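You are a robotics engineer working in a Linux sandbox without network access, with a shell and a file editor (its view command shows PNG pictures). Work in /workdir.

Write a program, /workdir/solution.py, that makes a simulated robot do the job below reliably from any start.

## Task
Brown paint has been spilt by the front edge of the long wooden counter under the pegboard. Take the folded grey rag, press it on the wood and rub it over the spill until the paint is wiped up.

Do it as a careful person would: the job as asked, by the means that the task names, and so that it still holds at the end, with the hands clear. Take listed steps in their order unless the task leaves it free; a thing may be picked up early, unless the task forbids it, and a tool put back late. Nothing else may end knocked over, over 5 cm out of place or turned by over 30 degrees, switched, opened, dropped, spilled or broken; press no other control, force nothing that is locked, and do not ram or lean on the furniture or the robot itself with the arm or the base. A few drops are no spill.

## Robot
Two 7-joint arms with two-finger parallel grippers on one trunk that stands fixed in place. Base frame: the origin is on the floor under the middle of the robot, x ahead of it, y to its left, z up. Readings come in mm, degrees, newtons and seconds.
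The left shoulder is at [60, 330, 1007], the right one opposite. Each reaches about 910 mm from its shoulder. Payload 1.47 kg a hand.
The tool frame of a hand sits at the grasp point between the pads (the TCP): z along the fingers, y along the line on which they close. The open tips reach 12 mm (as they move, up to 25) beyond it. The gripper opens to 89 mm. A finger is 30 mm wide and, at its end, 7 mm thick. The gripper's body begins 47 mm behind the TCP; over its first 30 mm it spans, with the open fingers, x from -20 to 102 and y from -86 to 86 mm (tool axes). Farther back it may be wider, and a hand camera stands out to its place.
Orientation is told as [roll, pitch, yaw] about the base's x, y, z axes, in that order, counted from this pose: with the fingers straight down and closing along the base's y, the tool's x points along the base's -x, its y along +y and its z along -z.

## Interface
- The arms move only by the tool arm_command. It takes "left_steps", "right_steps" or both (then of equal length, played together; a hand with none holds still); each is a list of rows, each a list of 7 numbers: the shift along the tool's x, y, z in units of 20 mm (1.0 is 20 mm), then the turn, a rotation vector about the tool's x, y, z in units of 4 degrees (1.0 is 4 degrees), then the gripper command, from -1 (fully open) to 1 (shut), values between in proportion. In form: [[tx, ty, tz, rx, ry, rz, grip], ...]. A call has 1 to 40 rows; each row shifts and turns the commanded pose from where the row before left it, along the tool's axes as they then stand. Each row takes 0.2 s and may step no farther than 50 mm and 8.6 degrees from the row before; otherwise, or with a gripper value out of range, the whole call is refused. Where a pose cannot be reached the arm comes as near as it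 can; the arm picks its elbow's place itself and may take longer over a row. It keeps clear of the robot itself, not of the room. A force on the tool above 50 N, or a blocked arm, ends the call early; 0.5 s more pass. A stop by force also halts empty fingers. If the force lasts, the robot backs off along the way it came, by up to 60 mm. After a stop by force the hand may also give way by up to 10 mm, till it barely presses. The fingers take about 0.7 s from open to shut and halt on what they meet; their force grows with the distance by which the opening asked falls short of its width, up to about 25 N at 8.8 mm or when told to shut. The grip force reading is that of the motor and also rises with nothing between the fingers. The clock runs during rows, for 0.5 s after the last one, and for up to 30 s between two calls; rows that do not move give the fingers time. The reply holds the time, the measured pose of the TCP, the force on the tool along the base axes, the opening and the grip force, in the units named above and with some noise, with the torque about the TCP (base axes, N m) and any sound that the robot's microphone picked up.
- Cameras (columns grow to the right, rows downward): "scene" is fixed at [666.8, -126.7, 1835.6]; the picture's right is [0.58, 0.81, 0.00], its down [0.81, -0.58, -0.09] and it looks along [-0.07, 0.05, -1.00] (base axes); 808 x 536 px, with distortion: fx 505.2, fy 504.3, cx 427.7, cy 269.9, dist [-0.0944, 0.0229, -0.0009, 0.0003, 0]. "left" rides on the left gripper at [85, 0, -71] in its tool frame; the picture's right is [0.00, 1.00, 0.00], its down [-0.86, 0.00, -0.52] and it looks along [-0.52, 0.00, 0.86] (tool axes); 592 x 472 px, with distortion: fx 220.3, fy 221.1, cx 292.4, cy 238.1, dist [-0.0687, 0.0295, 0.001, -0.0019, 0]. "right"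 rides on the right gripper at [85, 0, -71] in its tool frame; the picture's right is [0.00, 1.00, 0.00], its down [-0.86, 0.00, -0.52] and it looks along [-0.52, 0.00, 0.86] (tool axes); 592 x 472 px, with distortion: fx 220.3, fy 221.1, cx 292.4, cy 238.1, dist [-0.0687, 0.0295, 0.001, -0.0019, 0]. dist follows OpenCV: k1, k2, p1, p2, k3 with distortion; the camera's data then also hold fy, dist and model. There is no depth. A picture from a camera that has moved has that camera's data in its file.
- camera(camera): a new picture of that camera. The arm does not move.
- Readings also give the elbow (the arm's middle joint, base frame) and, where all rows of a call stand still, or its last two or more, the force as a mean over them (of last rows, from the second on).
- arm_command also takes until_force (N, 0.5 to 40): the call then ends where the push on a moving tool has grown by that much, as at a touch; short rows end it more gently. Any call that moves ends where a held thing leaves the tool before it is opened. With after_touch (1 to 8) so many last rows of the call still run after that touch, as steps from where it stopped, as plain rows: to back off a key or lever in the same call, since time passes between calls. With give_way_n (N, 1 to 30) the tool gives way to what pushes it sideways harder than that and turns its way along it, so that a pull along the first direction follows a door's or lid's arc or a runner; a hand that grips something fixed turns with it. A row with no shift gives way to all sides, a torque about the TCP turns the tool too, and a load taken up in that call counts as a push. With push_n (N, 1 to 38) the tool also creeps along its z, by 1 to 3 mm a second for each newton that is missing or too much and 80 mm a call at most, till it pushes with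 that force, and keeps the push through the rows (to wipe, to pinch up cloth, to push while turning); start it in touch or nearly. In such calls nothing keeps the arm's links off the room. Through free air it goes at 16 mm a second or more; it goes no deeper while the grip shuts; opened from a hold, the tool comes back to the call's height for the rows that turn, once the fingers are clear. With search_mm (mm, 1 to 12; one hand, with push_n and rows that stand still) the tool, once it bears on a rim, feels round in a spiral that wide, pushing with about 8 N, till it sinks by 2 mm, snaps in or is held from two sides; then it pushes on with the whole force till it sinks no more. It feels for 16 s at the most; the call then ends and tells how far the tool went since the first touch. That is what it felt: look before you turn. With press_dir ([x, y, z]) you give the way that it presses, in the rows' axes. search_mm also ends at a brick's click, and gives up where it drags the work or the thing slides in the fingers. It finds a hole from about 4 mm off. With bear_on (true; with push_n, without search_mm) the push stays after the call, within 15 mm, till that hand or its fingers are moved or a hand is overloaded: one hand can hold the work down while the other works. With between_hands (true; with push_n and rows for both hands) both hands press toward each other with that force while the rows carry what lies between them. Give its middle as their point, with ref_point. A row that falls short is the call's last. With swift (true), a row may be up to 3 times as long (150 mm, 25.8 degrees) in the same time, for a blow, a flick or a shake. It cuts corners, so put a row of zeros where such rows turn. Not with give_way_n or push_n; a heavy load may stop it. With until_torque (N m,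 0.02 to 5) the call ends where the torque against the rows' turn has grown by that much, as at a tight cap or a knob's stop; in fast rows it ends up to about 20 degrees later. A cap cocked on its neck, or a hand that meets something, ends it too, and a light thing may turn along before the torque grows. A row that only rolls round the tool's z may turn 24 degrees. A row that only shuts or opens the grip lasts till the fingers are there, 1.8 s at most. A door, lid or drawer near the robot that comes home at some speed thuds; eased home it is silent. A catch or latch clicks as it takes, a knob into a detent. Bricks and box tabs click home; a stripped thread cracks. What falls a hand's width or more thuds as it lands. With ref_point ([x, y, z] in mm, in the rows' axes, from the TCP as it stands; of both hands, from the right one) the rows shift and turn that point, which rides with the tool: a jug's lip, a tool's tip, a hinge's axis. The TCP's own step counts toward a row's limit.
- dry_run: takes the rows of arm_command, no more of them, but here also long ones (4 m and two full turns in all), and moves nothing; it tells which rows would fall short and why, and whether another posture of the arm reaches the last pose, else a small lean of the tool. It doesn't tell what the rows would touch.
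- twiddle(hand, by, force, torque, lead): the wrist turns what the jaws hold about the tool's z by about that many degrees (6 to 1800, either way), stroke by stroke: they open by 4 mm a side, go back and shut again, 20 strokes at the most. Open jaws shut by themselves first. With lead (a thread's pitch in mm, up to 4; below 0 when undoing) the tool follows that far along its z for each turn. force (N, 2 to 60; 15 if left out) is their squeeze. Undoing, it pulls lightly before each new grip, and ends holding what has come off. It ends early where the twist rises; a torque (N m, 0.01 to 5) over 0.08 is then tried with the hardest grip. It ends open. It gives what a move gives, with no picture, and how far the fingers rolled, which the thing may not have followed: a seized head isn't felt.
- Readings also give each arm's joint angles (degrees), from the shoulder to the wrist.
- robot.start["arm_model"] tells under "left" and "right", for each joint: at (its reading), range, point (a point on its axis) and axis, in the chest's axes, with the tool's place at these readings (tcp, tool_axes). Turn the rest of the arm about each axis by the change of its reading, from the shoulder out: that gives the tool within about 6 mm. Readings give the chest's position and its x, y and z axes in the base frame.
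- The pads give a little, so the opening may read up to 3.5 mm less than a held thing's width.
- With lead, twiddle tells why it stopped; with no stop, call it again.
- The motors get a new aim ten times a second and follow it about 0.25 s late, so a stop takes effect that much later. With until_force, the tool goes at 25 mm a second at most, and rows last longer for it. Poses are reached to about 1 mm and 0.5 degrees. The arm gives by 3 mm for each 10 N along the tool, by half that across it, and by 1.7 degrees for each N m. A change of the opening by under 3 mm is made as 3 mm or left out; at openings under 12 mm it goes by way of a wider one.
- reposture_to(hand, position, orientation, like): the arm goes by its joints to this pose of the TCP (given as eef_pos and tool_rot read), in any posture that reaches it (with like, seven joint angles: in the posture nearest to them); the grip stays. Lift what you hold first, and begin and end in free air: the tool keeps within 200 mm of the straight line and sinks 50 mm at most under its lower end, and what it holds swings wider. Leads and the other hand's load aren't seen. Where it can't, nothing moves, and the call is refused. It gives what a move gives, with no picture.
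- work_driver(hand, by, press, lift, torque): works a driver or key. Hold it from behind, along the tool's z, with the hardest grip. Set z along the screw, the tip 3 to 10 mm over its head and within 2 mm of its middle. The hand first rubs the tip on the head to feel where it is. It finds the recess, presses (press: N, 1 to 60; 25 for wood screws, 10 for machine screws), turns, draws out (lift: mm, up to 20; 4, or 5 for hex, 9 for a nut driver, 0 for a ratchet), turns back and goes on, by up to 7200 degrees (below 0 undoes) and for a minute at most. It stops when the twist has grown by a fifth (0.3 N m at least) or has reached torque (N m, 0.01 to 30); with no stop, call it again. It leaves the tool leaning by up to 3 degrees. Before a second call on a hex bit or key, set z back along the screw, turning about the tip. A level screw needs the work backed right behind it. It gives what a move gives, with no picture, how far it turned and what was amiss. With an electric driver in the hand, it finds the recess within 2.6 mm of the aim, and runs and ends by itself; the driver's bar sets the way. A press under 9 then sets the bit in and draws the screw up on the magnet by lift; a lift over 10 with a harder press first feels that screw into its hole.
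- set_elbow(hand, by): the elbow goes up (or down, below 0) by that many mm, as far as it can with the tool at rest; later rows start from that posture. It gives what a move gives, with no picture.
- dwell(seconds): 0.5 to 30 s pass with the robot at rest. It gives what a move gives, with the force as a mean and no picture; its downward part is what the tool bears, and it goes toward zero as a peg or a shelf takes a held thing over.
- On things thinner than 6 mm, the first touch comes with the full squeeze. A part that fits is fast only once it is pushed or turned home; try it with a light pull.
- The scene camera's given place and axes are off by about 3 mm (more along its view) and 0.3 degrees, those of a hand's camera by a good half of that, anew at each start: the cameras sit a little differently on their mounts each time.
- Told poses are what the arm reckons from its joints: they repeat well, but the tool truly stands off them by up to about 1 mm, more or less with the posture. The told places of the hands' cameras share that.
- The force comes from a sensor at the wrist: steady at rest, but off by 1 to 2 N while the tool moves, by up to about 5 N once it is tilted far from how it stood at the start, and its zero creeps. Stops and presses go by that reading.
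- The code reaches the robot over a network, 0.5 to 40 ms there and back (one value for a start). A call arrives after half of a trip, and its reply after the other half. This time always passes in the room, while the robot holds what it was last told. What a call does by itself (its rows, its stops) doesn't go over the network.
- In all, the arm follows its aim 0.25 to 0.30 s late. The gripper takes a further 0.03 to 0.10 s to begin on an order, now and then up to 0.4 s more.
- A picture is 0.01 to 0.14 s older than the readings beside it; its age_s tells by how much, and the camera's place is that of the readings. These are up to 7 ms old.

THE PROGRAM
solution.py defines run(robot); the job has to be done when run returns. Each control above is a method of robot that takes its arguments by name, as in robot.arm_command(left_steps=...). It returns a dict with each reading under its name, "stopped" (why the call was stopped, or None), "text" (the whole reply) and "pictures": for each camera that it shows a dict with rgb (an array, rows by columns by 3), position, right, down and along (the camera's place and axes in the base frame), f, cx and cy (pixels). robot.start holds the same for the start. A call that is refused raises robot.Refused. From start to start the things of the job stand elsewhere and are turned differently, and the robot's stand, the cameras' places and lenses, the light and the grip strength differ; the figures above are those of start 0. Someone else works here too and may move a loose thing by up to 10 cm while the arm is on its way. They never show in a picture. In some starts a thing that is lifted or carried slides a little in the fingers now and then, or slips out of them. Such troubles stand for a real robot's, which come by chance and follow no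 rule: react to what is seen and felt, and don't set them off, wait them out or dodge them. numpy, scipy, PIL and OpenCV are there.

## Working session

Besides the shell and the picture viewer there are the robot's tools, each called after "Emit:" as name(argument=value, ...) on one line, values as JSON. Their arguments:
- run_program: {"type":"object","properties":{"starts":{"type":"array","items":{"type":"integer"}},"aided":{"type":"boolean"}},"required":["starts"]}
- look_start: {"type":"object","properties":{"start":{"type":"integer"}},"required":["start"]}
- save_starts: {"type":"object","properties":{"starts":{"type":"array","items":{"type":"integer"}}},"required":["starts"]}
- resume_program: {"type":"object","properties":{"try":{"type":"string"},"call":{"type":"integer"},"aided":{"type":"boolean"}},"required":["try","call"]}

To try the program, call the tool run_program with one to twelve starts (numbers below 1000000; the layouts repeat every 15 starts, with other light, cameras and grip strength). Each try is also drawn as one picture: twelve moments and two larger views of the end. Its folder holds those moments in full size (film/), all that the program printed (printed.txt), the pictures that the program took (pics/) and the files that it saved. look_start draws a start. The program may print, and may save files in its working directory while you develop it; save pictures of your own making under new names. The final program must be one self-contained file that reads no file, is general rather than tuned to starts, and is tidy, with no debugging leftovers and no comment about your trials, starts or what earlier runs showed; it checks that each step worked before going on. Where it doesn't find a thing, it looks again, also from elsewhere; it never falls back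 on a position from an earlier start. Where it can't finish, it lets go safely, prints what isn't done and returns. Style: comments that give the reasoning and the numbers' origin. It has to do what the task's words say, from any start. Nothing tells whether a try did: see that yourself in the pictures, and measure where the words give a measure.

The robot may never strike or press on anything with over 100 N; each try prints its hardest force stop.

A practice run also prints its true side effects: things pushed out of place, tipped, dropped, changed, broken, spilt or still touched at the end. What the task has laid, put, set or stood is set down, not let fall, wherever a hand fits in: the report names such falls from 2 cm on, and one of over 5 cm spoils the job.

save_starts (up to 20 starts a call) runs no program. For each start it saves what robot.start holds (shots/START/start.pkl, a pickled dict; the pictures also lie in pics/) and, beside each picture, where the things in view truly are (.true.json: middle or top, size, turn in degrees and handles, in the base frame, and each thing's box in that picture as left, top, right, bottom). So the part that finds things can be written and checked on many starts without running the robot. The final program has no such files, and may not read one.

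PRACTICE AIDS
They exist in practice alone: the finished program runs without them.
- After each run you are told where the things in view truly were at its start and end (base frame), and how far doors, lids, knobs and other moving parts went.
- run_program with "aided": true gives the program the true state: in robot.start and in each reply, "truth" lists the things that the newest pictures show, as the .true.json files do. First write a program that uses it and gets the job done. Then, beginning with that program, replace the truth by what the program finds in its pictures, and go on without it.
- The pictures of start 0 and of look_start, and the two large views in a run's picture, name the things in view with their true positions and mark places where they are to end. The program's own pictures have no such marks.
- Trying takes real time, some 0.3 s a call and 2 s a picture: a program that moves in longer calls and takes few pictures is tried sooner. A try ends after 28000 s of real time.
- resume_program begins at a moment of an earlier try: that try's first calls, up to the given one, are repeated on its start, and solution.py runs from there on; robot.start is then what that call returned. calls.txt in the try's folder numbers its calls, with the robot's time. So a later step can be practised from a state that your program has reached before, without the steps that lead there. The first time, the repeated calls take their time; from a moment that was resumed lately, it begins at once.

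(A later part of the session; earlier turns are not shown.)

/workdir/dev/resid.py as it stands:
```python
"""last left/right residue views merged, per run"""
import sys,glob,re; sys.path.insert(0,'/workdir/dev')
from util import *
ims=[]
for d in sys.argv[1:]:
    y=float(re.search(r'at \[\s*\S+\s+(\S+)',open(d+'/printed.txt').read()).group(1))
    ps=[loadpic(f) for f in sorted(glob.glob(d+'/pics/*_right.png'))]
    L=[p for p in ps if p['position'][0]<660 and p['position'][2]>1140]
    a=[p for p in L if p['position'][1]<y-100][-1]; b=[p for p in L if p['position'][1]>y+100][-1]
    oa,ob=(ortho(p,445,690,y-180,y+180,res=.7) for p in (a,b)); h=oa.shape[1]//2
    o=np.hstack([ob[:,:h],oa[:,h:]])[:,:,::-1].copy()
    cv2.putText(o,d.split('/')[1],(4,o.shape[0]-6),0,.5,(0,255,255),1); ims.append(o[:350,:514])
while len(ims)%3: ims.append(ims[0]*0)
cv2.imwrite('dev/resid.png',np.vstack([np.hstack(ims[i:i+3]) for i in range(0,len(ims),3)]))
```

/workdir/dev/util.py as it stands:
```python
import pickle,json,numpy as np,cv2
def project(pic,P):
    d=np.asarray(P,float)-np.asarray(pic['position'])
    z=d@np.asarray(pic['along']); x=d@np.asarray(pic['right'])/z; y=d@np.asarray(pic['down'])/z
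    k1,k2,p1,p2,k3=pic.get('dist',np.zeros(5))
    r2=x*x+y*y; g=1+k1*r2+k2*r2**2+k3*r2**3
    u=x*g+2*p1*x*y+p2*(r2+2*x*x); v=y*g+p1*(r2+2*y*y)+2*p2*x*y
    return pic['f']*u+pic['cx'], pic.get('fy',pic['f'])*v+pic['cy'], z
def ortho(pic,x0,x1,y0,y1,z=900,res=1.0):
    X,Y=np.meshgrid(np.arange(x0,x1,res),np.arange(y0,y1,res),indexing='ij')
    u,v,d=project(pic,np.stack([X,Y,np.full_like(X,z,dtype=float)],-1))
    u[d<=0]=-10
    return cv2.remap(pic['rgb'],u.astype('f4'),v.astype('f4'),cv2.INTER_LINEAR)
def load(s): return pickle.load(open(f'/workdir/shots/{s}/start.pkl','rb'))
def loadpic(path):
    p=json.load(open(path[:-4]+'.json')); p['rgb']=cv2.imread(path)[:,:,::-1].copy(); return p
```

Emit:
run_program(starts=[100,101,102,103,106,107,108,109,110,111,114,115], aided=true)

```text
start 100: the program ran to its end; ended at 55 s after 34 calls; force stops 0; side effects: none; picture: runs/015_start100/film.png
truly, at the start (base frame, mm): grey rag middle [901.0, -91.0, 906.0], its own corners [[962.0, 31.0, 903.0], [958.0, 30.0, 909.0], [955.0, -210.0, 909.0], [959.0, -210.0, 903.0]], 53% lying open; wire wheel middle [680.0, -320.0, 1050.0], turned to 0.0 degrees (shut 0.0, open 360.0); drill chuck middle [735.0, 300.0, 1224.0], turned to 0.0 degrees (shut 0.0, open 360.0); buffer switch middle [597.0, -470.0, 939.0], turned to -0.0 degrees (shut 0.0, open 50.0); drill quill middle [735.0, 300.0, 1303.0], slid to -0.0 (shut 0.0, open 66.0)
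truly, at the end (base frame, mm): grey rag middle [705.0, -74.0, 917.0], its own corners [[774.0, -71.0, 903.0], [771.0, -62.0, 903.0], [760.0, -88.0, 903.0], [756.0, -76.0, 903.0]], 23% lying open; wire wheel middle [680.0, -320.0, 1050.0], turned to 0.0 degrees (shut 0.0, open 360.0); drill chuck middle [735.0, 300.0, 1224.0], turned to 0.0 degrees (shut 0.0, open 360.0); buffer switch middle [597.0, -470.0, 939.0], turned to -0.0 degrees (shut 0.0, open 50.0); drill quill middle [735.0, 300.0, 1303.0], slid to -0.0 (shut 0.0, open 66.0)
truly, parts that move: wire wheel turns from 0 (shut) to 360 (open) degrees: 0 at the start, 0 to 0 on the way, 0 at the end; drill chuck turns from 0 (shut) to 360 (open) degrees: 0 at the start, 0 to 0 on the way, 0 at the end; buffer switch turns from 0 (shut) to 50 (open) degrees: -0 at the start, -0 to -0 on the way, -0 at the end; drill quill slides from 0 (shut) to 66 (open) mm: -0 at the start, -0 to -0 on the way, -0 at the end; sandpaper drawer slides from 0 (shut) to 340 (open) mm: -0 at the start, -0 to -0 on the way, -0 at the end; buffing drawer slides from 0 (shut) to 340 (open) mm: 0 at the start, 0 to 0 on the way, 0 at the end

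start 101: the program ran to its end; ended at 173 s after 82 calls; force stops 0; side effects: none; picture: runs/015_start101/film.png
truly, at the start (base frame, mm): grey rag middle [901.0, -191.0, 906.0], its own corners [[962.0, -69.0, 903.0], [957.0, -70.0, 909.0], [955.0, -310.0, 909.0], [959.0, -310.0, 903.0]], 53% lying open; drill chuck middle [735.0, 200.0, 1224.0], turned to 0.0 degrees (shut 0.0, open 360.0); wire wheel middle [680.0, -420.0, 1050.0], turned to 0.0 degrees (shut 0.0, open 360.0); drill quill middle [735.0, 200.0, 1303.0], slid to -0.0 (shut 0.0, open 66.0)
truly, at the end (base frame, mm): grey rag middle [699.0, -217.0, 922.0], its own corners [[752.0, -214.0, 920.0], [760.0, -205.0, 923.0], [754.0, -219.0, 919.0], [753.0, -218.0, 925.0]], 17% lying open; wire wheel middle [680.0, -420.0, 1050.0], turned to 0.0 degrees (shut 0.0, open 360.0); drill press switch middle [667.0, 200.0, 1384.0], turned to -0.0 degrees (shut 0.0, open 50.0); drill chuck middle [735.0, 200.0, 1224.0], turned to 0.0 degrees (shut 0.0, open 360.0); drill quill middle [735.0, 200.0, 1303.0], slid to -0.0 (shut 0.0, open 66.0)
truly, parts that move: drill chuck turns from 0 (shut) to 360 (open) degrees: 0 at the start, 0 to 0 on the way, 0 at the end; wire wheel turns from 0 (shut) to 360 (open) degrees: 0 at the start, 0 to 0 on the way, 0 at the end; drill quill slides from 0 (shut) to 66 (open) mm: -0 at the start, -0 to -0 on the way, -0 at the end; drill press switch turns from 0 (shut) to 50 (open) degrees: -0 at the start, -0 to -0 on the way, -0 at the end; buffer switch turns from 0 (shut) to 50 (open) degrees: -0 at the start, -0 to -0 on the way, -0 at the end; sandpaper drawer slides from 0 (shut) to 340 (open) mm: -0 at the start, -0 to -0 on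 the way, -0 at the end; buffing drawer slides from 0 (shut) to 340 (open) mm: 0 at the start, 0 to 0 on the way, 0 at the end; drill feed lever turns from 0 (shut) to 120 (open) degrees: -0 at the start, -0 to -0 on the way, -0 at the end

start 102: the program ran to its end; ended at 150 s after 72 calls; force stops 0; side effects: none; picture: runs/015_start102/film.png
truly, at the start (base frame, mm): grey rag middle [901.0, -141.0, 906.0], its own corners [[962.0, -19.0, 903.0], [958.0, -20.0, 909.0], [955.0, -260.0, 909.0], [959.0, -260.0, 903.0]], 53% lying open; wire wheel middle [680.0, -370.0, 1050.0], turned to 0.0 degrees (shut 0.0, open 360.0); drill chuck middle [735.0, 250.0, 1224.0], turned to 0.0 degrees (shut 0.0, open 360.0); drill quill middle [735.0, 250.0, 1303.0], slid to -0.0 (shut 0.0, open 66.0); drill press switch middle [667.0, 250.0, 1384.0], turned to -0.0 degrees (shut 0.0, open 50.0); buffer switch middle [597.0, -520.0, 939.0], turned to -0.0 degrees (shut 0.0, open 50.0); drill feed lever middle [752.0, 165.0, 1441.0], turned to -0.0 degrees (shut 0.0, open 120.0)
truly, at the end (base frame, mm): grey rag middle [699.0, -160.0, 923.0], its own corners [[710.0, -101.0, 905.0], [683.0, -98.0, 906.0], [749.0, -118.0, 908.0], [745.0, -120.0, 903.0]], 20% lying open; wire wheel middle [680.0, -370.0, 1050.0], turned to 0.0 degrees (shut 0.0, open 360.0); drill press switch middle [667.0, 250.0, 1384.0], turned to -0.0 degrees (shut 0.0, open 50.0); drill chuck middle [735.0, 250.0, 1224.0], turned to 0.0 degrees (shut 0.0, open 360.0); drill quill middle [735.0, 250.0, 1303.0], slid to -0.0 (shut 0.0, open 66.0)
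truly, parts that move: wire wheel turns from 0 (shut) to 360 (open) degrees: 0 at the start, 0 to 0 on the way, 0 at the end; drill chuck turns from 0 (shut) to 360 (open) degrees: 0 at the start, 0 to 0 on the way, 0 at the end; drill quill slides from 0 (shut) to 66 (open) mm: -0 at the start, -0 to -0 on the way, -0 at the end; drill press switch turns from 0 (shut) to 50 (open) degrees: -0 at the start, -0 to -0 on the way, -0 at the end; buffer switch turns from 0 (shut) to 50 (open) degrees: -0 at the start, -0 to -0 on the way, -0 at the end; drill feed lever turns from 0 (shut) to 120 (open) degrees: -0 at the start, -0 to -0 on the way, -0 at the end; sandpaper drawer slides from 0 (shut) to 340 (open) mm: -0 at the start, -0 to -0 on the way, -0 at the end; buffing drawer slides from 0 (shut) to 340 (open) mm: 0 at the start, 0 to 0 on the way, 0 at the end

start 103: the program ran to its end; ended at 163 s after 75 calls; force stops 0; side effects: none; picture: runs/015_start103/film.png
truly, at the start (base frame, mm): grey rag middle [901.0, -141.0, 906.0], its own corners [[962.0, -19.0, 903.0], [958.0, -20.0, 909.0], [955.0, -260.0, 909.0], [959.0, -260.0, 903.0]], 53% lying open; drill chuck middle [735.0, 250.0, 1224.0], turned to 0.0 degrees (shut 0.0, open 360.0); drill press switch middle [667.0, 250.0, 1384.0], turned to -0.0 degrees (shut 0.0, open 50.0); wire wheel middle [680.0, -370.0, 1050.0], turned to 0.0 degrees (shut 0.0, open 360.0); drill quill middle [735.0, 250.0, 1303.0], slid to -0.0 (shut 0.0, open 66.0)
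truly, at the end (base frame, mm): grey rag middle [699.0, -157.0, 920.0], its own corners [[762.0, -182.0, 906.0], [756.0, -172.0, 921.0], [752.0, -212.0, 903.0], [752.0, -165.0, 903.0]], 22% lying open; wire wheel middle [680.0, -370.0, 1050.0], turned to 0.0 degrees (shut 0.0, open 360.0); drill press switch middle [667.0, 250.0, 1384.0], turned to -0.0 degrees (shut 0.0, open 50.0); drill chuck middle [735.0, 250.0, 1224.0], turned to 0.0 degrees (shut 0.0, open 360.0); buffer switch middle [597.0, -520.0, 939.0], turned to -0.0 degrees (shut 0.0, open 50.0); drill quill middle [735.0, 250.0, 1303.0], slid to -0.0 (shut 0.0, open 66.0)
truly, parts that move: drill chuck turns from 0 (shut) to 360 (open) degrees: 0 at the start, 0 to 0 on the way, 0 at the end; drill press switch turns from 0 (shut) to 50 (open) degrees: -0 at the start, -0 to -0 on the way, -0 at the end; wire wheel turns from 0 (shut) to 360 (open) degrees: 0 at the start, 0 to 0 on the way, 0 at the end; drill quill slides from 0 (shut) to 66 (open) mm: -0 at the start, -0 to -0 on the way, -0 at the end; buffer switch turns from 0 (shut) to 50 (open) degrees: -0 at the start, -0 to -0 on the way, -0 at the end; sandpaper drawer slides from 0 (shut) to 340 (open) mm: -0 at the start, -0 to -0 on the way, -0 at the end; drill feed lever turns from 0 (shut) to 120 (open) degrees: -0 at the start, -0 to -0 on the way, -0 at the end; buffing drawer slides from 0 (shut) to 340 (open) mm: 0 at the start, 0 to 0 on the way, 0 at the end

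start 106: the program ran to its end; ended at 155 s after 75 calls; force stops 0; side effects: none; picture: runs/015_start106/film.png
truly, at the start (base frame, mm): grey rag middle [901.0, -91.0, 906.0], its own corners [[962.0, 31.0, 903.0], [958.0, 30.0, 909.0], [955.0, -210.0, 909.0], [959.0, -210.0, 903.0]], 53% lying open; wire wheel middle [680.0, -320.0, 1050.0], turned to 0.0 degrees (shut 0.0, open 360.0); buffer switch middle [597.0, -470.0, 939.0], turned to -0.0 degrees (shut 0.0, open 50.0)
truly, at the end (base frame, mm): grey rag middle [699.0, -118.0, 921.0], its own corners [[760.0, -117.0, 912.0], [758.0, -114.0, 906.0], [750.0, -126.0, 924.0], [742.0, -121.0, 915.0]], 17% lying open; wire wheel middle [680.0, -320.0, 1050.0], turned to 0.0 degrees (shut 0.0, open 360.0); buffer switch middle [597.0, -470.0, 939.0], turned to -0.0 degrees (shut 0.0, open 50.0)
truly, parts that move: wire wheel turns from 0 (shut) to 360 (open) degrees: 0 at the start, 0 to 0 on the way, 0 at the end; buffer switch turns from 0 (shut) to 50 (open) degrees: -0 at the start, -0 to -0 on the way, -0 at the end; sandpaper drawer slides from 0 (shut) to 340 (open) mm: -0 at the start, -0 to -0 on the way, -0 at the end; buffing drawer slides from 0 (shut) to 340 (open) mm: 0 at the start, 0 to 0 on the way, 0 at the end

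start 107: the program ran to its end; ended at 266 s after 133 calls; force stops 0; side effects: none; picture: runs/015_start107/film.png
truly, at the start (base frame, mm): grey rag middle [901.0, -141.0, 906.0], its own corners [[962.0, -19.0, 903.0], [958.0, -20.0, 909.0], [955.0, -260.0, 909.0], [959.0, -260.0, 903.0]], 53% lying open; wire wheel middle [680.0, -370.0, 1050.0], turned to 0.0 degrees (shut 0.0, open 360.0); drill chuck middle [735.0, 250.0, 1224.0], turned to 0.0 degrees (shut 0.0, open 360.0); drill quill middle [735.0, 250.0, 1303.0], slid to -0.0 (shut 0.0, open 66.0)
truly, at the end (base frame, mm): grey rag middle [703.0, -156.0, 923.0], its own corners [[763.0, -157.0, 933.0], [763.0, -157.0, 917.0], [761.0, -163.0, 928.0], [761.0, -158.0, 942.0]], 17% lying open; wire wheel middle [680.0, -370.0, 1050.0], turned to 0.0 degrees (shut 0.0, open 360.0); drill chuck middle [735.0, 250.0, 1224.0], turned to 0.0 degrees (shut 0.0, open 360.0); drill quill middle [735.0, 250.0, 1303.0], slid to -0.0 (shut 0.0, open 66.0)
truly, parts that move: wire wheel turns from 0 (shut) to 360 (open) degrees: 0 at the start, 0 to 0 on the way, 0 at the end; drill chuck turns from 0 (shut) to 360 (open) degrees: 0 at the start, 0 to 0 on the way, 0 at the end; drill quill slides from 0 (shut) to 66 (open) mm: -0 at the start, -0 to -0 on the way, -0 at the end; buffer switch turns from 0 (shut) to 50 (open) degrees: -0 at the start, -0 to -0 on the way, -0 at the end; sandpaper drawer slides from 0 (shut) to 340 (open) mm: -0 at the start, -0 to -0 on the way, -0 at the end; buffing drawer slides from 0 (shut) to 340 (open) mm: 0 at the start, 0 to 0 on the way, 0 at the end; drill feed lever turns from 0 (shut) to 120 (open) degrees: -0 at the start, -0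 to -0 on the way, -0 at the end

start 108: the program ran to its end; ended at 144 s after 66 calls; force stops 0; side effects: none; picture: runs/015_start108/film.png
truly, at the start (base frame, mm): grey rag middle [901.0, -191.0, 906.0], its own corners [[962.0, -69.0, 903.0], [957.0, -70.0, 909.0], [955.0, -310.0, 909.0], [959.0, -310.0, 903.0]], 53% lying open; drill chuck middle [735.0, 200.0, 1224.0], turned to 0.0 degrees (shut 0.0, open 360.0); drill press switch middle [667.0, 200.0, 1384.0], turned to -0.0 degrees (shut 0.0, open 50.0); wire wheel middle [680.0, -420.0, 1050.0], turned to 0.0 degrees (shut 0.0, open 360.0)
truly, at the end (base frame, mm): grey rag middle [701.0, -179.0, 913.0], its own corners [[770.0, -121.0, 907.0], [766.0, -123.0, 918.0], [760.0, -152.0, 903.0], [755.0, -125.0, 903.0]], 27% lying open; wire wheel middle [680.0, -420.0, 1050.0], turned to 0.0 degrees (shut 0.0, open 360.0); drill press switch middle [667.0, 200.0, 1384.0], turned to -0.0 degrees (shut 0.0, open 50.0); drill chuck middle [735.0, 200.0, 1224.0], turned to 0.0 degrees (shut 0.0, open 360.0)
truly, parts that move: drill chuck turns from 0 (shut) to 360 (open) degrees: 0 at the start, 0 to 0 on the way, 0 at the end; drill press switch turns from 0 (shut) to 50 (open) degrees: -0 at the start, -0 to -0 on the way, -0 at the end; wire wheel turns from 0 (shut) to 360 (open) degrees: 0 at the start, 0 to 0 on the way, 0 at the end; buffer switch turns from 0 (shut) to 50 (open) degrees: -0 at the start, -0 to -0 on the way, -0 at the end; sandpaper drawer slides from 0 (shut) to 340 (open) mm: -0 at the start, -0 to -0 on the way, -0 at the end; buffing drawer slides from 0 (shut) to 340 (open) mm: 0 at the start, 0 to 0 on the way, 0 at the end; drill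 feed lever turns from 0 (shut) to 120 (open) degrees: -0 at the start, -0 to -0 on the way, -0 at the end

start 109: the program ran to its end; ended at 142 s after 66 calls; force stops 0; side effects: none; picture: runs/015_start109/film.png
truly, at the start (base frame, mm): grey rag middle [901.0, -141.0, 906.0], its own corners [[962.0, -19.0, 903.0], [958.0, -20.0, 909.0], [955.0, -260.0, 909.0], [959.0, -260.0, 903.0]], 53% lying open; wire wheel middle [680.0, -370.0, 1050.0], turned to 0.0 degrees (shut 0.0, open 360.0)
truly, at the end (base frame, mm): grey rag middle [698.0, -121.0, 914.0], its own corners [[758.0, -58.0, 906.0], [754.0, -59.0, 913.0], [760.0, -85.0, 903.0], [756.0, -67.0, 903.0]], 25% lying open; wire wheel middle [680.0, -370.0, 1050.0], turned to 0.0 degrees (shut 0.0, open 360.0); drill chuck middle [735.0, 250.0, 1224.0], turned to 0.0 degrees (shut 0.0, open 360.0); buffer switch middle [597.0, -520.0, 939.0], turned to -0.0 degrees (shut 0.0, open 50.0); drill quill middle [735.0, 250.0, 1303.0], slid to -0.0 (shut 0.0, open 66.0)
truly, parts that move: wire wheel turns from 0 (shut) to 360 (open) degrees: 0 at the start, 0 to 0 on the way, 0 at the end; drill chuck turns from 0 (shut) to 360 (open) degrees: 0 at the start, 0 to 0 on the way, 0 at the end; drill quill slides from 0 (shut) to 66 (open) mm: -0 at the start, -0 to -0 on the way, -0 at the end; buffer switch turns from 0 (shut) to 50 (open) degrees: -0 at the start, -0 to -0 on the way, -0 at the end; sandpaper drawer slides from 0 (shut) to 340 (open) mm: -0 at the start, -0 to -0 on the way, -0 at the end; buffing drawer slides from 0 (shut) to 340 (open) mm: 0 at the start, 0 to 0 on the way, 0 at the end; drill feed lever turns from 0 (shut) to 120 (open) degrees: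 -0 at the start, -0 to -0 on the way, -0 at the end

start 110: the program ran to its end; ended at 146 s after 66 calls; force stops 0; side effects: none; picture: runs/015_start110/film.png
truly, at the start (base frame, mm): grey rag middle [901.0, -141.0, 906.0], its own corners [[962.0, -19.0, 903.0], [958.0, -20.0, 909.0], [955.0, -260.0, 909.0], [959.0, -260.0, 903.0]], 53% lying open; drill chuck middle [735.0, 250.0, 1224.0], turned to 0.0 degrees (shut 0.0, open 360.0); wire wheel middle [680.0, -370.0, 1050.0], turned to 0.0 degrees (shut 0.0, open 360.0)
truly, at the end (base frame, mm): grey rag middle [702.0, -130.0, 911.0], its own corners [[763.0, -65.0, 903.0], [763.0, -68.0, 910.0], [768.0, -114.0, 903.0], [768.0, -86.0, 903.0]], 29% lying open; wire wheel middle [680.0, -370.0, 1050.0], turned to 0.0 degrees (shut 0.0, open 360.0); drill chuck middle [735.0, 250.0, 1224.0], turned to 0.0 degrees (shut 0.0, open 360.0); buffer switch middle [597.0, -520.0, 939.0], turned to -0.0 degrees (shut 0.0, open 50.0)
truly, parts that move: drill chuck turns from 0 (shut) to 360 (open) degrees: 0 at the start, 0 to 0 on the way, 0 at the end; wire wheel turns from 0 (shut) to 360 (open) degrees: 0 at the start, 0 to 0 on the way, 0 at the end; buffer switch turns from 0 (shut) to 50 (open) degrees: -0 at the start, -0 to -0 on the way, -0 at the end; sandpaper drawer slides from 0 (shut) to 340 (open) mm: -0 at the start, -0 to -0 on the way, -0 at the end; buffing drawer slides from 0 (shut) to 340 (open) mm: 0 at the start, 0 to 0 on the way, 0 at the end; drill feed lever turns from 0 (shut) to 120 (open) degrees: -0 at the start, -0 to -0 on the way, -0 at the end

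start 111: the program ran to its end; ended at 151 s after 73 calls; force stops 0; side effects: none; picture: runs/015_start111/film.png
truly, at the start (base frame, mm): grey rag middle [901.0, -141.0, 906.0], its own corners [[962.0, -19.0, 903.0], [958.0, -20.0, 909.0], [955.0, -260.0, 909.0], [959.0, -260.0, 903.0]], 53% lying open; wire wheel middle [680.0, -370.0, 1050.0], turned to 0.0 degrees (shut 0.0, open 360.0); drill chuck middle [735.0, 250.0, 1224.0], turned to 0.0 degrees (shut 0.0, open 360.0); drill quill middle [735.0, 250.0, 1303.0], slid to -0.0 (shut 0.0, open 66.0)
truly, at the end (base frame, mm): grey rag middle [704.0, -128.0, 913.0], its own corners [[771.0, -69.0, 907.0], [769.0, -72.0, 914.0], [766.0, -113.0, 903.0], [762.0, -76.0, 903.0]], 28% lying open; wire wheel middle [680.0, -370.0, 1050.0], turned to 0.0 degrees (shut 0.0, open 360.0); drill chuck middle [735.0, 250.0, 1224.0], turned to 0.0 degrees (shut 0.0, open 360.0); drill quill middle [735.0, 250.0, 1303.0], slid to -0.0 (shut 0.0, open 66.0)
truly, parts that move: wire wheel turns from 0 (shut) to 360 (open) degrees: 0 at the start, 0 to 0 on the way, 0 at the end; drill chuck turns from 0 (shut) to 360 (open) degrees: 0 at the start, 0 to 0 on the way, 0 at the end; drill quill slides from 0 (shut) to 66 (open) mm: -0 at the start, -0 to -0 on the way, -0 at the end; sandpaper drawer slides from 0 (shut) to 340 (open) mm: -0 at the start, -0 to -0 on the way, -0 at the end; drill feed lever turns from 0 (shut) to 120 (open) degrees: -0 at the start, -0 to -0 on the way, -0 at the end; buffing drawer slides from 0 (shut) to 340 (open) mm: 0 at the start, 0 to 0 on the way, 0 at the end

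start 114: the program ran to its end; ended at 127 s after 57 calls; force stops 0; side effects: none; picture: runs/015_start114/film.png
truly, at the start (base frame, mm): grey rag middle [901.0, -190.0, 906.0], its own corners [[962.0, -68.0, 903.0], [958.0, -69.0, 909.0], [955.0, -310.0, 909.0], [960.0, -309.0, 903.0]], 53% lying open; wire wheel middle [680.0, -420.0, 1050.0], turned to 0.0 degrees (shut 0.0, open 360.0); sandpaper drawer middle [631.0, 200.0, 706.0], slid to -0.0 (shut 0.0, open 340.0)
truly, at the end (base frame, mm): grey rag middle [700.0, -174.0, 914.0], its own corners [[764.0, -113.0, 909.0], [761.0, -116.0, 916.0], [761.0, -143.0, 903.0], [757.0, -120.0, 903.0]], 26% lying open; wire wheel middle [680.0, -420.0, 1050.0], turned to 0.0 degrees (shut 0.0, open 360.0); buffer switch middle [597.0, -570.0, 939.0], turned to -0.0 degrees (shut 0.0, open 50.0)
truly, parts that move: wire wheel turns from 0 (shut) to 360 (open) degrees: 0 at the start, 0 to 0 on the way, 0 at the end; sandpaper drawer slides from 0 (shut) to 340 (open) mm: -0 at the start, -0 to -0 on the way, -0 at the end; buffer switch turns from 0 (shut) to 50 (open) degrees: -0 at the start, -0 to -0 on the way, -0 at the end

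start 115: the program ran to its end; ended at 149 s after 68 calls; force stops 0; side effects: none; picture: runs/015_start115/film.png
truly, at the start (base frame, mm): grey rag middle [901.0, -91.0, 906.0], its own corners [[962.0, 31.0, 903.0], [958.0, 30.0, 909.0], [955.0, -210.0, 909.0], [959.0, -210.0, 903.0]], 53% lying open; wire wheel middle [680.0, -320.0, 1050.0], turned to 0.0 degrees (shut 0.0, open 360.0); drill chuck middle [735.0, 300.0, 1224.0], turned to 0.0 degrees (shut 0.0, open 360.0); drill press switch middle [667.0, 300.0, 1384.0], turned to -0.0 degrees (shut 0.0, open 50.0); drill quill middle [735.0, 300.0, 1303.0], slid to -0.0 (shut 0.0, open 66.0); buffer switch middle [597.0, -470.0, 939.0], turned to -0.0 degrees (shut 0.0, open 50.0)
truly, at the end (base frame, mm): grey rag middle [702.0, -83.0, 914.0], its own corners [[766.0, -25.0, 912.0], [762.0, -29.0, 920.0], [768.0, -53.0, 903.0], [763.0, -31.0, 904.0]], 26% lying open; wire wheel middle [680.0, -320.0, 1050.0], turned to 0.0 degrees (shut 0.0, open 360.0); drill press switch middle [667.0, 300.0, 1384.0], turned to -0.0 degrees (shut 0.0, open 50.0); drill chuck middle [735.0, 300.0, 1224.0], turned to 0.0 degrees (shut 0.0, open 360.0); drill quill middle [735.0, 300.0, 1303.0], slid to -0.0 (shut 0.0, open 66.0)
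truly, parts that move: wire wheel turns from 0 (shut) to 360 (open) degrees: 0 at the start, 0 to 0 on the way, 0 at the end; drill chuck turns from 0 (shut) to 360 (open) degrees: 0 at the start, 0 to 0 on the way, 0 at the end; drill press switch turns from 0 (shut) to 50 (open) degrees: -0 at the start, -0 to -0 on the way, -0 at the end; drill quill slides from 0 (shut) to 66 (open) mm: -0 at the start, -0 to -0 on the way, -0 at the end; buffer switch turns from 0 (shut) to 50 (open) degrees: -0 at the start, -0 to -0 on the way, -0 at the end; sandpaper drawer slides from 0 (shut) to 340 (open) mm: -0 at the start, -0 to -0 on the way, -0 at the end; buffing drawer slides from 0 (shut) to 340 (open) mm: 0 at the start, 0 to 0 on the way, 0 at the end; drill feed lever turns from 0 (shut) to 120 (open) degrees: -0 at the start, -0 to -0 on the way, -0 at the end
```

```bash
cd /workdir; for d in runs/015_*; do echo == $d; grep -v '^#' $d/printed.txt | grep -v '^ *$' | cut -c1-150; done; echo; grep -v '^ *$' runs/015_start100/printed.txt | cut -c1-190
```

```text
== runs/015_start100
PLAN ('drop', 'move<pinch', 2, 5)
Spill of 4246 mm2 at [570. -51. 901.], 63 mm from the edge.
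HARNESS drops the rag
The rag has slipped in the fingers; it is taken anew.
The wiping is not done: a place on the counter is out of reach.
== runs/015_start101
PLAN ('drop', 'move<lay_down', 1, 3)
Spill of 4286 mm2 at [ 571. -151.  897.], 64 mm from the edge.
HARNESS drops the rag
The rag has slipped in the fingers; it is taken anew.
After pass 1, 511 mm2 of paint show.
After pass 2, 43 mm2 of paint show.
After pass 3, 5 mm2 of paint show.
The paint is wiped up and the rag lies on the counter.
== runs/015_start102
PLAN ('drop', 'touch<lay_down', 1, 15)
Spill of 4159 mm2 at [ 568. -101.  899.], 63 mm from the edge.
HARNESS drops the rag
The rag has slipped in the fingers; it is taken anew.
After pass 1, 0 mm2 of paint show.
After pass 2, 10 mm2 of paint show.
The paint is wiped up and the rag lies on the counter.
== runs/015_start103
PLAN ('drop', 'press<rub', 1, 25)
Spill of 4261 mm2 at [ 571. -100.  901.], 64 mm from the edge.
HARNESS drops the rag
The rag has slipped in the fingers; it is taken anew.
After pass 1, 1 mm2 of paint show.
After pass 2, 0 mm2 of paint show.
The paint is wiped up and the rag lies on the counter.
== runs/015_start106
PLAN ('drop', 'move<look_for_paint', 6, 9)
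Spill of 4217 mm2 at [570. -49. 900.], 62 mm from the edge.
After pass 1, 196 mm2 of paint show.
HARNESS drops the rag
The rag has slipped in the fingers; it is taken anew.
The paint is wiped up and the rag lies on the counter.
== runs/015_start107
PLAN ('drop', 'move<lay_down', 3, 3)
Spill of 4317 mm2 at [575. -99. 902.], 62 mm from the edge.
After pass 1, 111 mm2 of paint show.
After pass 2, 0 mm2 of paint show.
HARNESS drops the rag
The rag has slipped in the fingers; it is taken anew.
After pass 3, 152 mm2 of paint show.
After pass 4, 136 mm2 of paint show.
After pass 5, 25 mm2 of paint show.
After pass 6, 19 mm2 of paint show.
After pass 7, 14 mm2 of paint show.
The paint is wiped up and the rag lies on the counter.
== runs/015_start108
PLAN ('shift', 'move<draw_near', 1, ((-35, -40), (0, 100), 10, 0))
Spill of 4286 mm2 at [ 570. -153.  895.], 64 mm from the edge.
HARNESS shifts the rag
HARNESS [ 866. -231.] [ 866. -131.] 34
After pass 1, 127 mm2 of paint show.
After pass 2, 8 mm2 of paint show.
The paint is wiped up and the rag lies on the counter.
== runs/015_start109
PLAN ('shift', 'move<draw_near', 1, ((-35, 60), (0, -90), 0, -10))
Spill of 4217 mm2 at [575. -99. 899.], 63 mm from the edge.
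HARNESS shifts the rag
HARNESS [866. -81.] [ 866. -171.] 40
After pass 1, 52 mm2 of paint show.
After pass 2, 6 mm2 of paint show.
The paint is wiped up and the rag lies on the counter.
== runs/015_start110
PLAN ('shift', 'move<draw_near', 1, ((-45, 0), (70, 0), 0, 0))
Spill of 4209 mm2 at [576. -99. 905.], 63 mm from the edge.
HARNESS shifts the rag
HARNESS [ 856. -141.] [ 926. -141.] 58
After pass 1, 74 mm2 of paint show.
After pass 2, 0 mm2 of paint show.
The paint is wiped up and the rag lies on the counter.
== runs/015_start111
PLAN ('shift', 'move<pinch', 1, ((0, 0), (0, 95), 0, -15))
Spill of 4256 mm2 at [ 573. -101.  898.], 62 mm from the edge.
HARNESS shifts the rag
HARNESS [ 699. -100.] [699.  -5.] 10
After pass 1, 42 mm2 of paint show.
After pass 2, 4 mm2 of paint show.
The paint is wiped up and the rag lies on the counter.
== runs/015_start114
PLAN ('none', '', 0, 0)
Spill of 4237 mm2 at [ 572. -152.  900.], 64 mm from the edge.
After pass 1, 79 mm2 of paint show.
After pass 2, 0 mm2 of paint show.
The paint is wiped up and the rag lies on the counter.
== runs/015_start115
PLAN ('none', '', 0, 0)
Spill of 4236 mm2 at [572. -51. 902.], 63 mm from the edge.
After pass 1, 60 mm2 of paint show.
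After pass 2, 18 mm2 of paint show.
After pass 3, 11 mm2 of paint show.
The paint is wiped up and the rag lies on the counter.

PLAN ('drop', 'move<pinch', 2, 5)
#1 t=2 move<survey p=[330.0, 290.0, 1179.0] r=[-0.0, -0.0, -0.0] F=[0.2, -0.2, 0.0] w=88.9 el=[-27.0, 448.0, 1266.0] 
#2 camera scene overview<survey [901.0, -91.0, 906.0]
#3 t=8 move<survey p=[346.0, -182.0, 1116.0] r=[0.0, 0.0, 180.0] F=[0.2, 0.0, 0.3] w=88.9 el=[-28.0, -370.0, 1289.0] 
#4 t=10 move<measure p=[527.0, -136.0, 1090.0] r=[0.0, -0.0, -180.0] F=[0.2, -0.2, 0.1] w=88.9 el=[136.0, -298.0, 1293.0] 
#5 camera right measure<survey [901.0, -91.0, 906.0]
#6 t=12 move<measure p=[526.0, 24.0, 1092.0] r=[-0.0, 0.0, -180.0] F=[0.0, 0.2, 0.3] w=88.9 el=[197.0, -234.0, 1253.0] 
#7 camera right measure<survey [901.0, -91.0, 906.0]
Spill of 4246 mm2 at [570. -51. 901.], 63 mm from the edge.
#8 camera scene overview<rag_places<find_rag [901.0, -91.0, 906.0]
#9 t=16 move<look_for_rag p=[780.0, -50.0, 1054.0] r=[0.0, 30.0, 180.0] F=[0.2, -0.1, 0.2] w=88.9 el=[283.0, -227.0, 1175.0] 
#10 camera right rag_view<look_for_rag<find_rag [901.0, -91.0, 906.0]
#11 t=17 move<draw_near p=[864.0, -90.0, 969.0] r=[0.0, 44.0, 175.0] F=[0.3, -0.3, 0.3] w=58.1 el=[314.0, -228.0, 1125.0] 
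#12 camera right rag_view<rag_has_stayed<draw_near [901.0, -91.0, 906.0]
#13 t=20 touch<draw_near p=[865.0, -90.0, 931.0] r=[0.0, 44.0, 175.0] F=[0.3, -0.1, 2.5] w=58.1 el=[316.0, -225.0, 1117.0] stopped in row 11 (right hand): the force on the t
#14 t=24 press<draw_near p=[665.0, -68.0, 931.0] r=[-0.0, 44.0, 174.0] F=[2.8, -0.3, 7.3] w=58.1 el=[173.0, -213.0, 1256.0] 
#15 t=25 move<draw_near p=[661.0, -68.0, 966.0] r=[0.0, 44.0, 175.0] F=[0.1, -0.3, 0.4] w=58.1 el=[163.0, -230.0, 1268.0] 
#16 t=28 move<look_for_rag p=[640.0, -50.0, 1086.0] r=[-0.0, 10.0, -180.0] F=[-0.2, 0.0, 0.5] w=58.1 el=[220.0, -229.0, 1237.0] 
#17 camera right rag_view<look_for_rag<find_rag [699.0, -70.0, 906.0]
#18 t=30 move<pinch p=[696.0, -70.0, 973.0] r=[0.0, 4.0, 178.0] F=[0.1, 0.1, 0.4] w=88.9 el=[285.0, -221.0, 1169.0] 
#19 camera right rag_view<rag_has_stayed<pinch [699.0, -70.0, 906.0]
#20 t=34 touch<pinch p=[697.0, -71.0, 920.0] r=[0.0, 0.0, 178.0] F=[-0.3, 0.1, 2.4] w=88.9 el=[296.0, -220.0, 1152.0] stopped in row 14 (right hand): the force on the t
#21 t=35 press<pinch p=[697.0, -70.0, 918.0] r=[-0.0, 1.0, 178.0] F=[-0.2, -0.1, 8.0] w=89.2 el=[294.0, -220.0, 1154.0] 
#22 t=39 press<pinch p=[698.0, -71.0, 931.0] r=[-0.0, 1.0, 179.0] F=[-0.2, -0.8, 10.2] w=14.7 el=[296.0, -221.0, 1153.0] 
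HARNESS drops the rag
#23 t=44 move<pinch p=[697.0, -70.0, 1051.0] r=[0.0, 11.0, 179.0] F=[-0.2, -0.1, 0.4] w=0.0 el=[264.0, -225.0, 1197.0] slip (harness)
#24 t=45 move<pinch p=[697.0, -70.0, 1051.0] r=[0.0, 11.0, 179.0] F=[-0.1, 0.0, 0.3] w=0.0 el=[264.0, -225.0, 1197.0] 
The rag has slipped in the fingers; it is taken anew.
#25 t=47 open<put_down p=[697.0, -70.0, 1051.0] r=[0.0, 11.0, 179.0] F=[-0.1, -0.1, 0.3] w=58.1 el=[264.0, -225.0, 1197.0] 
#26 t=47 move<lift p=[697.0, -70.0, 1060.0] r=[0.0, 12.0, 180.0] F=[0.2, 0.3, 0.2] w=58.1 el=[262.0, -226.0, 1199.0] 
#27 t=49 move<look_for_rag p=[640.0, -50.0, 1086.0] r=[-0.0, 10.0, -180.0] F=[0.0, 0.3, 0.4] w=58.1 el=[220.0, -232.0, 1238.0] 
#28 camera right rag_view<look_for_rag<find_rag [705.0, -74.0, 917.0]
The wiping is not done: a place on the counter is out of reach.
#29 t=50 open<put_down p=[640.0, -50.0, 1086.0] r=[-0.0, 10.0, -180.0] F=[-0.1, 0.1, 0.2] w=58.1 el=[221.0, -231.0, 1237.0] 
#30 t=51 move<lift p=[640.0, -49.0, 1062.0] r=[-0.0, 2.0, -180.0] F=[0.2, 0.1, 0.3] w=58.1 el=[259.0, -222.0, 1200.0] 
#31 t=52 open<give_up p=[640.0, -49.0, 1063.0] r=[-0.0, 2.0, -180.0] F=[0.1, 0.3, 0.2] w=88.9 el=[260.0, -222.0, 1199.0] 
#32 t=55 move<stand_back p=[462.0, -133.0, 1140.0] r=[0.0, 0.0, 180.0] F=[0.1, 0.4, -0.3] w=88.9 el=[88.0, -320.0, 1303.0] 
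```

```bash
cd /workdir; grep -v '^ *$' runs/015_start107/printed.txt | cut -c1-130 | sed -n '45,110p'; ls runs/015_start107/pics | grep png | tr '\n' ' '
```

```text
#42 t=104 move<lift p=[636.0, -191.0, 1052.0] r=[1.0, -1.0, 180.0] F=[-0.1, -0.1, -0.3] w=12.0 el=[226.0, -288.0, 1250.0] 
#43 t=106 move<look_for_paint p=[558.0, -212.0, 1092.0] r=[0.0, 0.0, 180.0] F=[-0.3, 0.1, 0.0] w=12.0 el=[146.0, -309.0, 1291.0] 
#44 camera right look_for_paint<wipe [556.0, -214.0, 1042.0]
#45 t=107 move<look_for_paint p=[559.0, -100.0, 1092.0] r=[0.0, 0.0, 180.0] F=[-0.2, -0.4, -0.2] w=12.0 el=[177.0, -279.0, 1276.0]
#46 camera right look_for_paint<wipe [557.0, -103.0, 1042.0]
#47 t=109 move<look_for_paint p=[559.0, 16.0, 1093.0] r=[0.0, 0.0, 180.0] F=[-0.2, 0.0, 0.0] w=12.0 el=[226.0, -223.0, 1229.0] 
#48 camera right look_for_paint<wipe [557.0, 12.0, 1042.0]
After pass 2, 0 mm2 of paint show.
#49 t=110 move<lift p=[558.0, 17.0, 1062.0] r=[0.0, 0.0, 180.0] F=[-0.1, -0.1, 0.1] w=12.0 el=[218.0, -230.0, 1238.0] 
HARNESS drops the rag
#50 t=114 move<lay_down p=[629.0, -8.0, 1057.0] r=[-0.0, 8.0, 180.0] F=[-0.1, 0.0, 0.3] w=0.0 el=[239.0, -229.0, 1222.0] slip (har
#51 t=115 move<lay_down p=[629.0, -8.0, 1057.0] r=[-0.0, 8.0, 180.0] F=[-0.1, 0.0, 0.4] w=0.0 el=[239.0, -229.0, 1222.0] 
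The rag has slipped in the fingers; it is taken anew.
#52 t=116 open<put_down p=[629.0, -8.0, 1057.0] r=[-0.0, 8.0, 180.0] F=[0.0, -0.2, 0.3] w=57.6 el=[239.0, -229.0, 1222.0] 
#53 t=117 move<lift p=[629.0, -8.0, 1061.0] r=[0.0, 6.0, 180.0] F=[0.1, 0.1, 0.1] w=57.6 el=[247.0, -225.0, 1213.0] 
#54 t=119 move<look_for_rag p=[605.0, -98.0, 1095.0] r=[-0.0, -0.0, 180.0] F=[-0.1, 0.3, 0.2] w=57.6 el=[226.0, -265.0, 1245.0] 
#55 camera right rag_view<look_for_rag<find_rag [635.0, -9.0, 916.0]
#56 t=121 move<pinch p=[635.0, -6.0, 972.0] r=[-0.0, -0.0, 180.0] F=[0.0, 0.1, 0.2] w=88.4 el=[268.0, -221.0, 1191.0] 
#57 camera right rag_view<rag_has_stayed<pinch [635.0, -9.0, 916.0]
#58 t=125 touch<pinch p=[636.0, -4.0, 925.0] r=[0.0, 0.0, 180.0] F=[0.1, 0.1, 3.3] w=88.8 el=[268.0, -221.0, 1190.0] stopped in ro
#59 t=126 press<pinch p=[635.0, -5.0, 923.0] r=[0.0, 0.0, 180.0] F=[-0.5, -0.5, 7.0] w=89.2 el=[267.0, -221.0, 1191.0] 
#60 t=129 press<pinch p=[638.0, -6.0, 936.0] r=[1.0, 1.0, 180.0] F=[0.6, -2.7, 9.7] w=22.8 el=[267.0, -221.0, 1190.0] 
#61 t=131 move<pinch p=[633.0, -4.0, 1054.0] r=[-0.0, 6.0, -180.0] F=[-0.3, 0.2, 0.1] w=22.0 el=[255.0, -220.0, 1204.0] 
#62 t=133 move<look_for_paint p=[557.0, -211.0, 1091.0] r=[-0.0, -0.0, 180.0] F=[0.0, 0.1, 0.0] w=22.0 el=[145.0, -310.0, 1292.0] 
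#63 camera right look_for_paint<wipe [557.0, -213.0, 1071.0]
#64 t=135 move<look_for_paint p=[559.0, -99.0, 1092.0] r=[-0.0, -0.0, 180.0] F=[-0.1, -0.4, -0.3] w=22.0 el=[179.0, -280.0, 1275.0
#65 camera right look_for_paint<wipe [559.0, -102.0, 1072.0]
#66 t=136 move<look_for_paint p=[559.0, 16.0, 1092.0] r=[0.0, 0.0, 180.0] F=[0.0, -0.2, -0.1] w=22.0 el=[226.0, -224.0, 1230.0] 
#67 camera right look_for_paint<wipe [559.0, 14.0, 1072.0]
#68 t=138 move<lay_down p=[529.0, -113.0, 1052.0] r=[0.0, 0.0, 180.0] F=[-0.3, 0.1, -0.1] w=22.0 el=[142.0, -295.0, 1291.0] 
#69 t=146 touch<lay_down p=[530.0, 17.0, 940.0] r=[0.0, 0.0, 180.0] F=[0.1, -0.4, 2.6] w=22.0 el=[200.0, -243.0, 1255.0] stopped i
#70 t=147 touch<lay_down p=[530.0, 16.0, 940.0] r=[0.0, 0.0, 180.0] F=[0.6, 0.6, 2.9] w=22.0 el=[199.0, -244.0, 1255.0] 
#71 t=151 press<rub p=[531.0, -147.0, 936.0] r=[0.0, 1.0, -180.0] F=[0.3, 3.7, 11.4] w=22.0 el=[147.0, -299.0, 1290.0] 
#72 t=153 move<lift p=[530.0, -151.0, 1053.0] r=[-0.0, -1.0, 180.0] F=[-0.2, -0.2, -0.4] w=22.0 el=[135.0, -304.0, 1294.0] 
#73 t=154 move<look_for_paint p=[558.0, -211.0, 1093.0] r=[0.0, 0.0, 180.0] F=[0.0, -0.1, -0.1] w=22.0 el=[147.0, -309.0, 1291.0] 
#74 camera right look_for_paint<wipe [559.0, -213.0, 1074.0]
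#75 t=156 move<look_for_paint p=[559.0, -100.0, 1092.0] r=[-0.0, 0.0, -180.0] F=[0.0, -0.1, -0.3] w=22.0 el=[177.0, -282.0, 1276.0
#76 camera right look_for_paint<wipe [559.0, -102.0, 1072.0]
#77 t=157 move<look_for_paint p=[559.0, 17.0, 1091.0] r=[0.0, -0.0, 180.0] F=[0.1, 0.0, -0.2] w=22.0 el=[228.0, -224.0, 1228.0] 
#78 camera right look_for_paint<wipe [559.0, 14.0, 1071.0]
After pass 3, 152 mm2 of paint show.
#79 t=159 move<lay_down p=[526.0, -23.0, 1052.0] r=[0.0, 0.0, 180.0] F=[0.1, -0.1, 0.1] w=22.0 el=[176.0, -264.0, 1273.0] 
#80 t=167 touch<lay_down p=[527.0, -152.0, 944.0] r=[-0.0, 0.0, 180.0] F=[0.2, -0.3, 2.2] w=22.0 el=[142.0, -301.0, 1292.0] stoppe
#81 t=168 touch<lay_down p=[527.0, -152.0, 943.0] r=[-0.0, 0.0, 180.0] F=[0.5, -0.7, 2.9] w=22.0 el=[142.0, -301.0, 1292.0] 
#82 t=173 press<rub p=[528.0, 15.0, 939.0] r=[-0.0, 1.0, 180.0] F=[0.4, -4.0, 12.0] w=22.4 el=[196.0, -246.0, 1258.0] 
#83 t=174 move<lift p=[527.0, 17.0, 1054.0] r=[0.0, -0.0, -180.0] F=[0.0, -0.2, 0.3] w=22.0 el=[194.0, -245.0, 1258.0] 
#84 t=176 move<look_for_paint p=[559.0, -212.0, 1092.0] r=[0.0, -0.0, -180.0] F=[-0.1, -0.1, 0.2] w=22.0 el=[149.0, -310.0, 1290.0
#85 camera right look_for_paint<wipe [559.0, -214.0, 1073.0]
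#86 t=178 move<look_for_paint p=[558.0, -99.0, 1093.0] r=[-0.0, 0.0, 180.0] F=[0.0, -0.2, 0.4] w=22.0 el=[178.0, -281.0, 1276.0] 
#87 camera right look_for_paint<wipe [559.0, -101.0, 1073.0]
#88 t=180 move<look_for_paint p=[559.0, 16.0, 1091.0] r=[0.0, 0.0, 180.0] F=[0.0, -0.2, 0.0] w=22.0 el=[226.0, -225.0, 1231.0] 
#89 camera right look_for_paint<wipe [560.0, 14.0, 1072.0]
After pass 4, 136 mm2 of paint show.
#90 t=181 move<lay_down p=[533.0, -114.0, 1052.0] r=[0.0, -0.0, 180.0] F=[-0.3, 0.0, 0.2] w=22.0 el=[147.0, -294.0, 1290.0] 
#91 t=189 touch<lay_down p=[533.0, 20.0, 940.0] r=[-0.0, -0.0, 180.0] F=[0.1, 0.3, 2.6] w=22.0 el=[204.0, -242.0, 1252.0] stopped 
#92 t=190 touch<lay_down p=[533.0, 19.0, 940.0] r=[0.0, -0.0, 180.0] F=[0.2, 0.7, 2.9] w=22.0 el=[205.0, -242.0, 1252.0] 
#93 t=195 press<rub p=[534.0, -148.0, 936.0] r=[-0.0, 0.0, -180.0] F=[0.1, 3.8, 12.2] w=22.0 el=[151.0, -299.0, 1289.0] 
#94 t=196 move<lift p=[534.0, -152.0, 1053.0] r=[-0.0, -0.0, 180.0] F=[0.1, 0.0, 0.0] w=22.0 el=[137.0, -304.0, 1293.0] 
#95 t=198 move<look_for_paint p=[558.0, -212.0, 1092.0] r=[0.0, -0.0, 180.0] F=[-0.3, 0.2, 0.0] w=22.0 el=[146.0, -310.0, 1291.0] 
#96 camera right look_for_paint<wipe [558.0, -214.0, 1073.0]
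#97 t=200 move<look_for_paint p=[559.0, -100.0, 1092.0] r=[0.0, 0.0, 180.0] F=[0.1, -0.1, 0.0] w=22.0 el=[177.0, -282.0, 1276.0] 
#98 camera right look_for_paint<wipe [559.0, -103.0, 1073.0]
#99 t=201 move<look_for_paint p=[559.0, 17.0, 1092.0] r=[0.0, 0.0, 180.0] F=[-0.1, 0.0, -0.1] w=22.0 el=[228.0, -225.0, 1229.0] 
#100 camera right look_for_paint<wipe [559.0, 15.0, 1072.0]
After pass 5, 25 mm2 of paint show.
#101 t=204 move<lay_down p=[531.0, -23.0, 1053.0] r=[0.0, 0.0, 180.0] F=[0.1, 0.0, 0.2] w=22.0 el=[179.0, -264.0, 1271.0] 
000_left.png 000_right.png 000_scene.png 002_scene.png 006_right.png 008_right.png 009_scene.png 011_right.png 013_right.png 020_right.png 022_right.png 039_right.png 041_right.png 043_right.png 057_right.png 059_right.png 061_right.png 072_right.png 074_right.png 082_right.png 084_right.png 086_right.png 095_right.png 097_right.png 099_right.png 108_right.png 110_right.png 112_right.png 120_right.png 123_right.png 125_right.png 133_right.png 136_right.png 138_right.png 146_right.png 148_right.png 150_right.png 160_right.png 
```

```bash
cd /workdir; cat dev/orth.py dev/sheet.py; sed -i 's/p\[.position.\]\[0\]<660 and p\[.position.\]\[2\]>1140/p["position"][0]<660 and p["position"][2]>1140/' dev/resid.py; python dev/resid.py runs/015_start10[1236789] runs/015_start11*
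```

```text
import sys; sys.path.insert(0,'/workdir/dev')
from util import *
out=sys.argv[1]; x0,x1,y0,y1=map(int,sys.argv[2].split(',')); res=float(sys.argv[3]); cols=int(sys.argv[4])
ims=[]
for f in sys.argv[5:]:
    o=ortho(loadpic(f),x0,x1,y0,y1,res=res)[:,:,::-1].copy()
    for x in range(x0//50*50+50,x1,50): r=int((x-x0)/res); cv2.line(o,(0,r),(8,r),(0,255,0)); cv2.putText(o,str(x),(9,r+4),0,.4,(0,255,0))
    for y in range(y0//50*50+50,y1,50): c=int((y-y0)/res); cv2.line(o,(c,0),(c,8),(0,255,0)); cv2.putText(o,str(y),(c-14,20),0,.4,(0,255,0))
    cv2.putText(o,f.replace('runs/','').replace('/pics','')[-30:],(4,o.shape[0]-6),0,.45,(0,255,255),1); ims.append(o)
while len(ims)%cols: ims.append(ims[0]*0)
cv2.imwrite(out,np.vstack([np.hstack(ims[i:i+cols]) for i in range(0,len(ims),cols)]))
import sys,cv2,numpy as np,os
out,cols,w=sys.argv[1],int(sys.argv[2]),int(sys.argv[3])
ims=[]
for f in sys.argv[4:]:
    im=cv2.imread(f); im=cv2.resize(im,(w,int(w*im.shape[0]/im.shape[1])),interpolation=cv2.INTER_AREA)
    cv2.putText(im,f.replace('runs/','').replace('/pics','')[-34:],(4,16),0,.5,(0,255,0),1); ims.append(im)
h=max(i.shape[0] for i in ims)
ims=[np.pad(i,((0,h-i.shape[0]),(0,0),(0,0))) for i in ims]
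while len(ims)%cols: ims.append(ims[0]*0)
cv2.imwrite(out,np.vstack([np.hstack(ims[i:i+cols]) for i in range(0,len(ims),cols)]))
```

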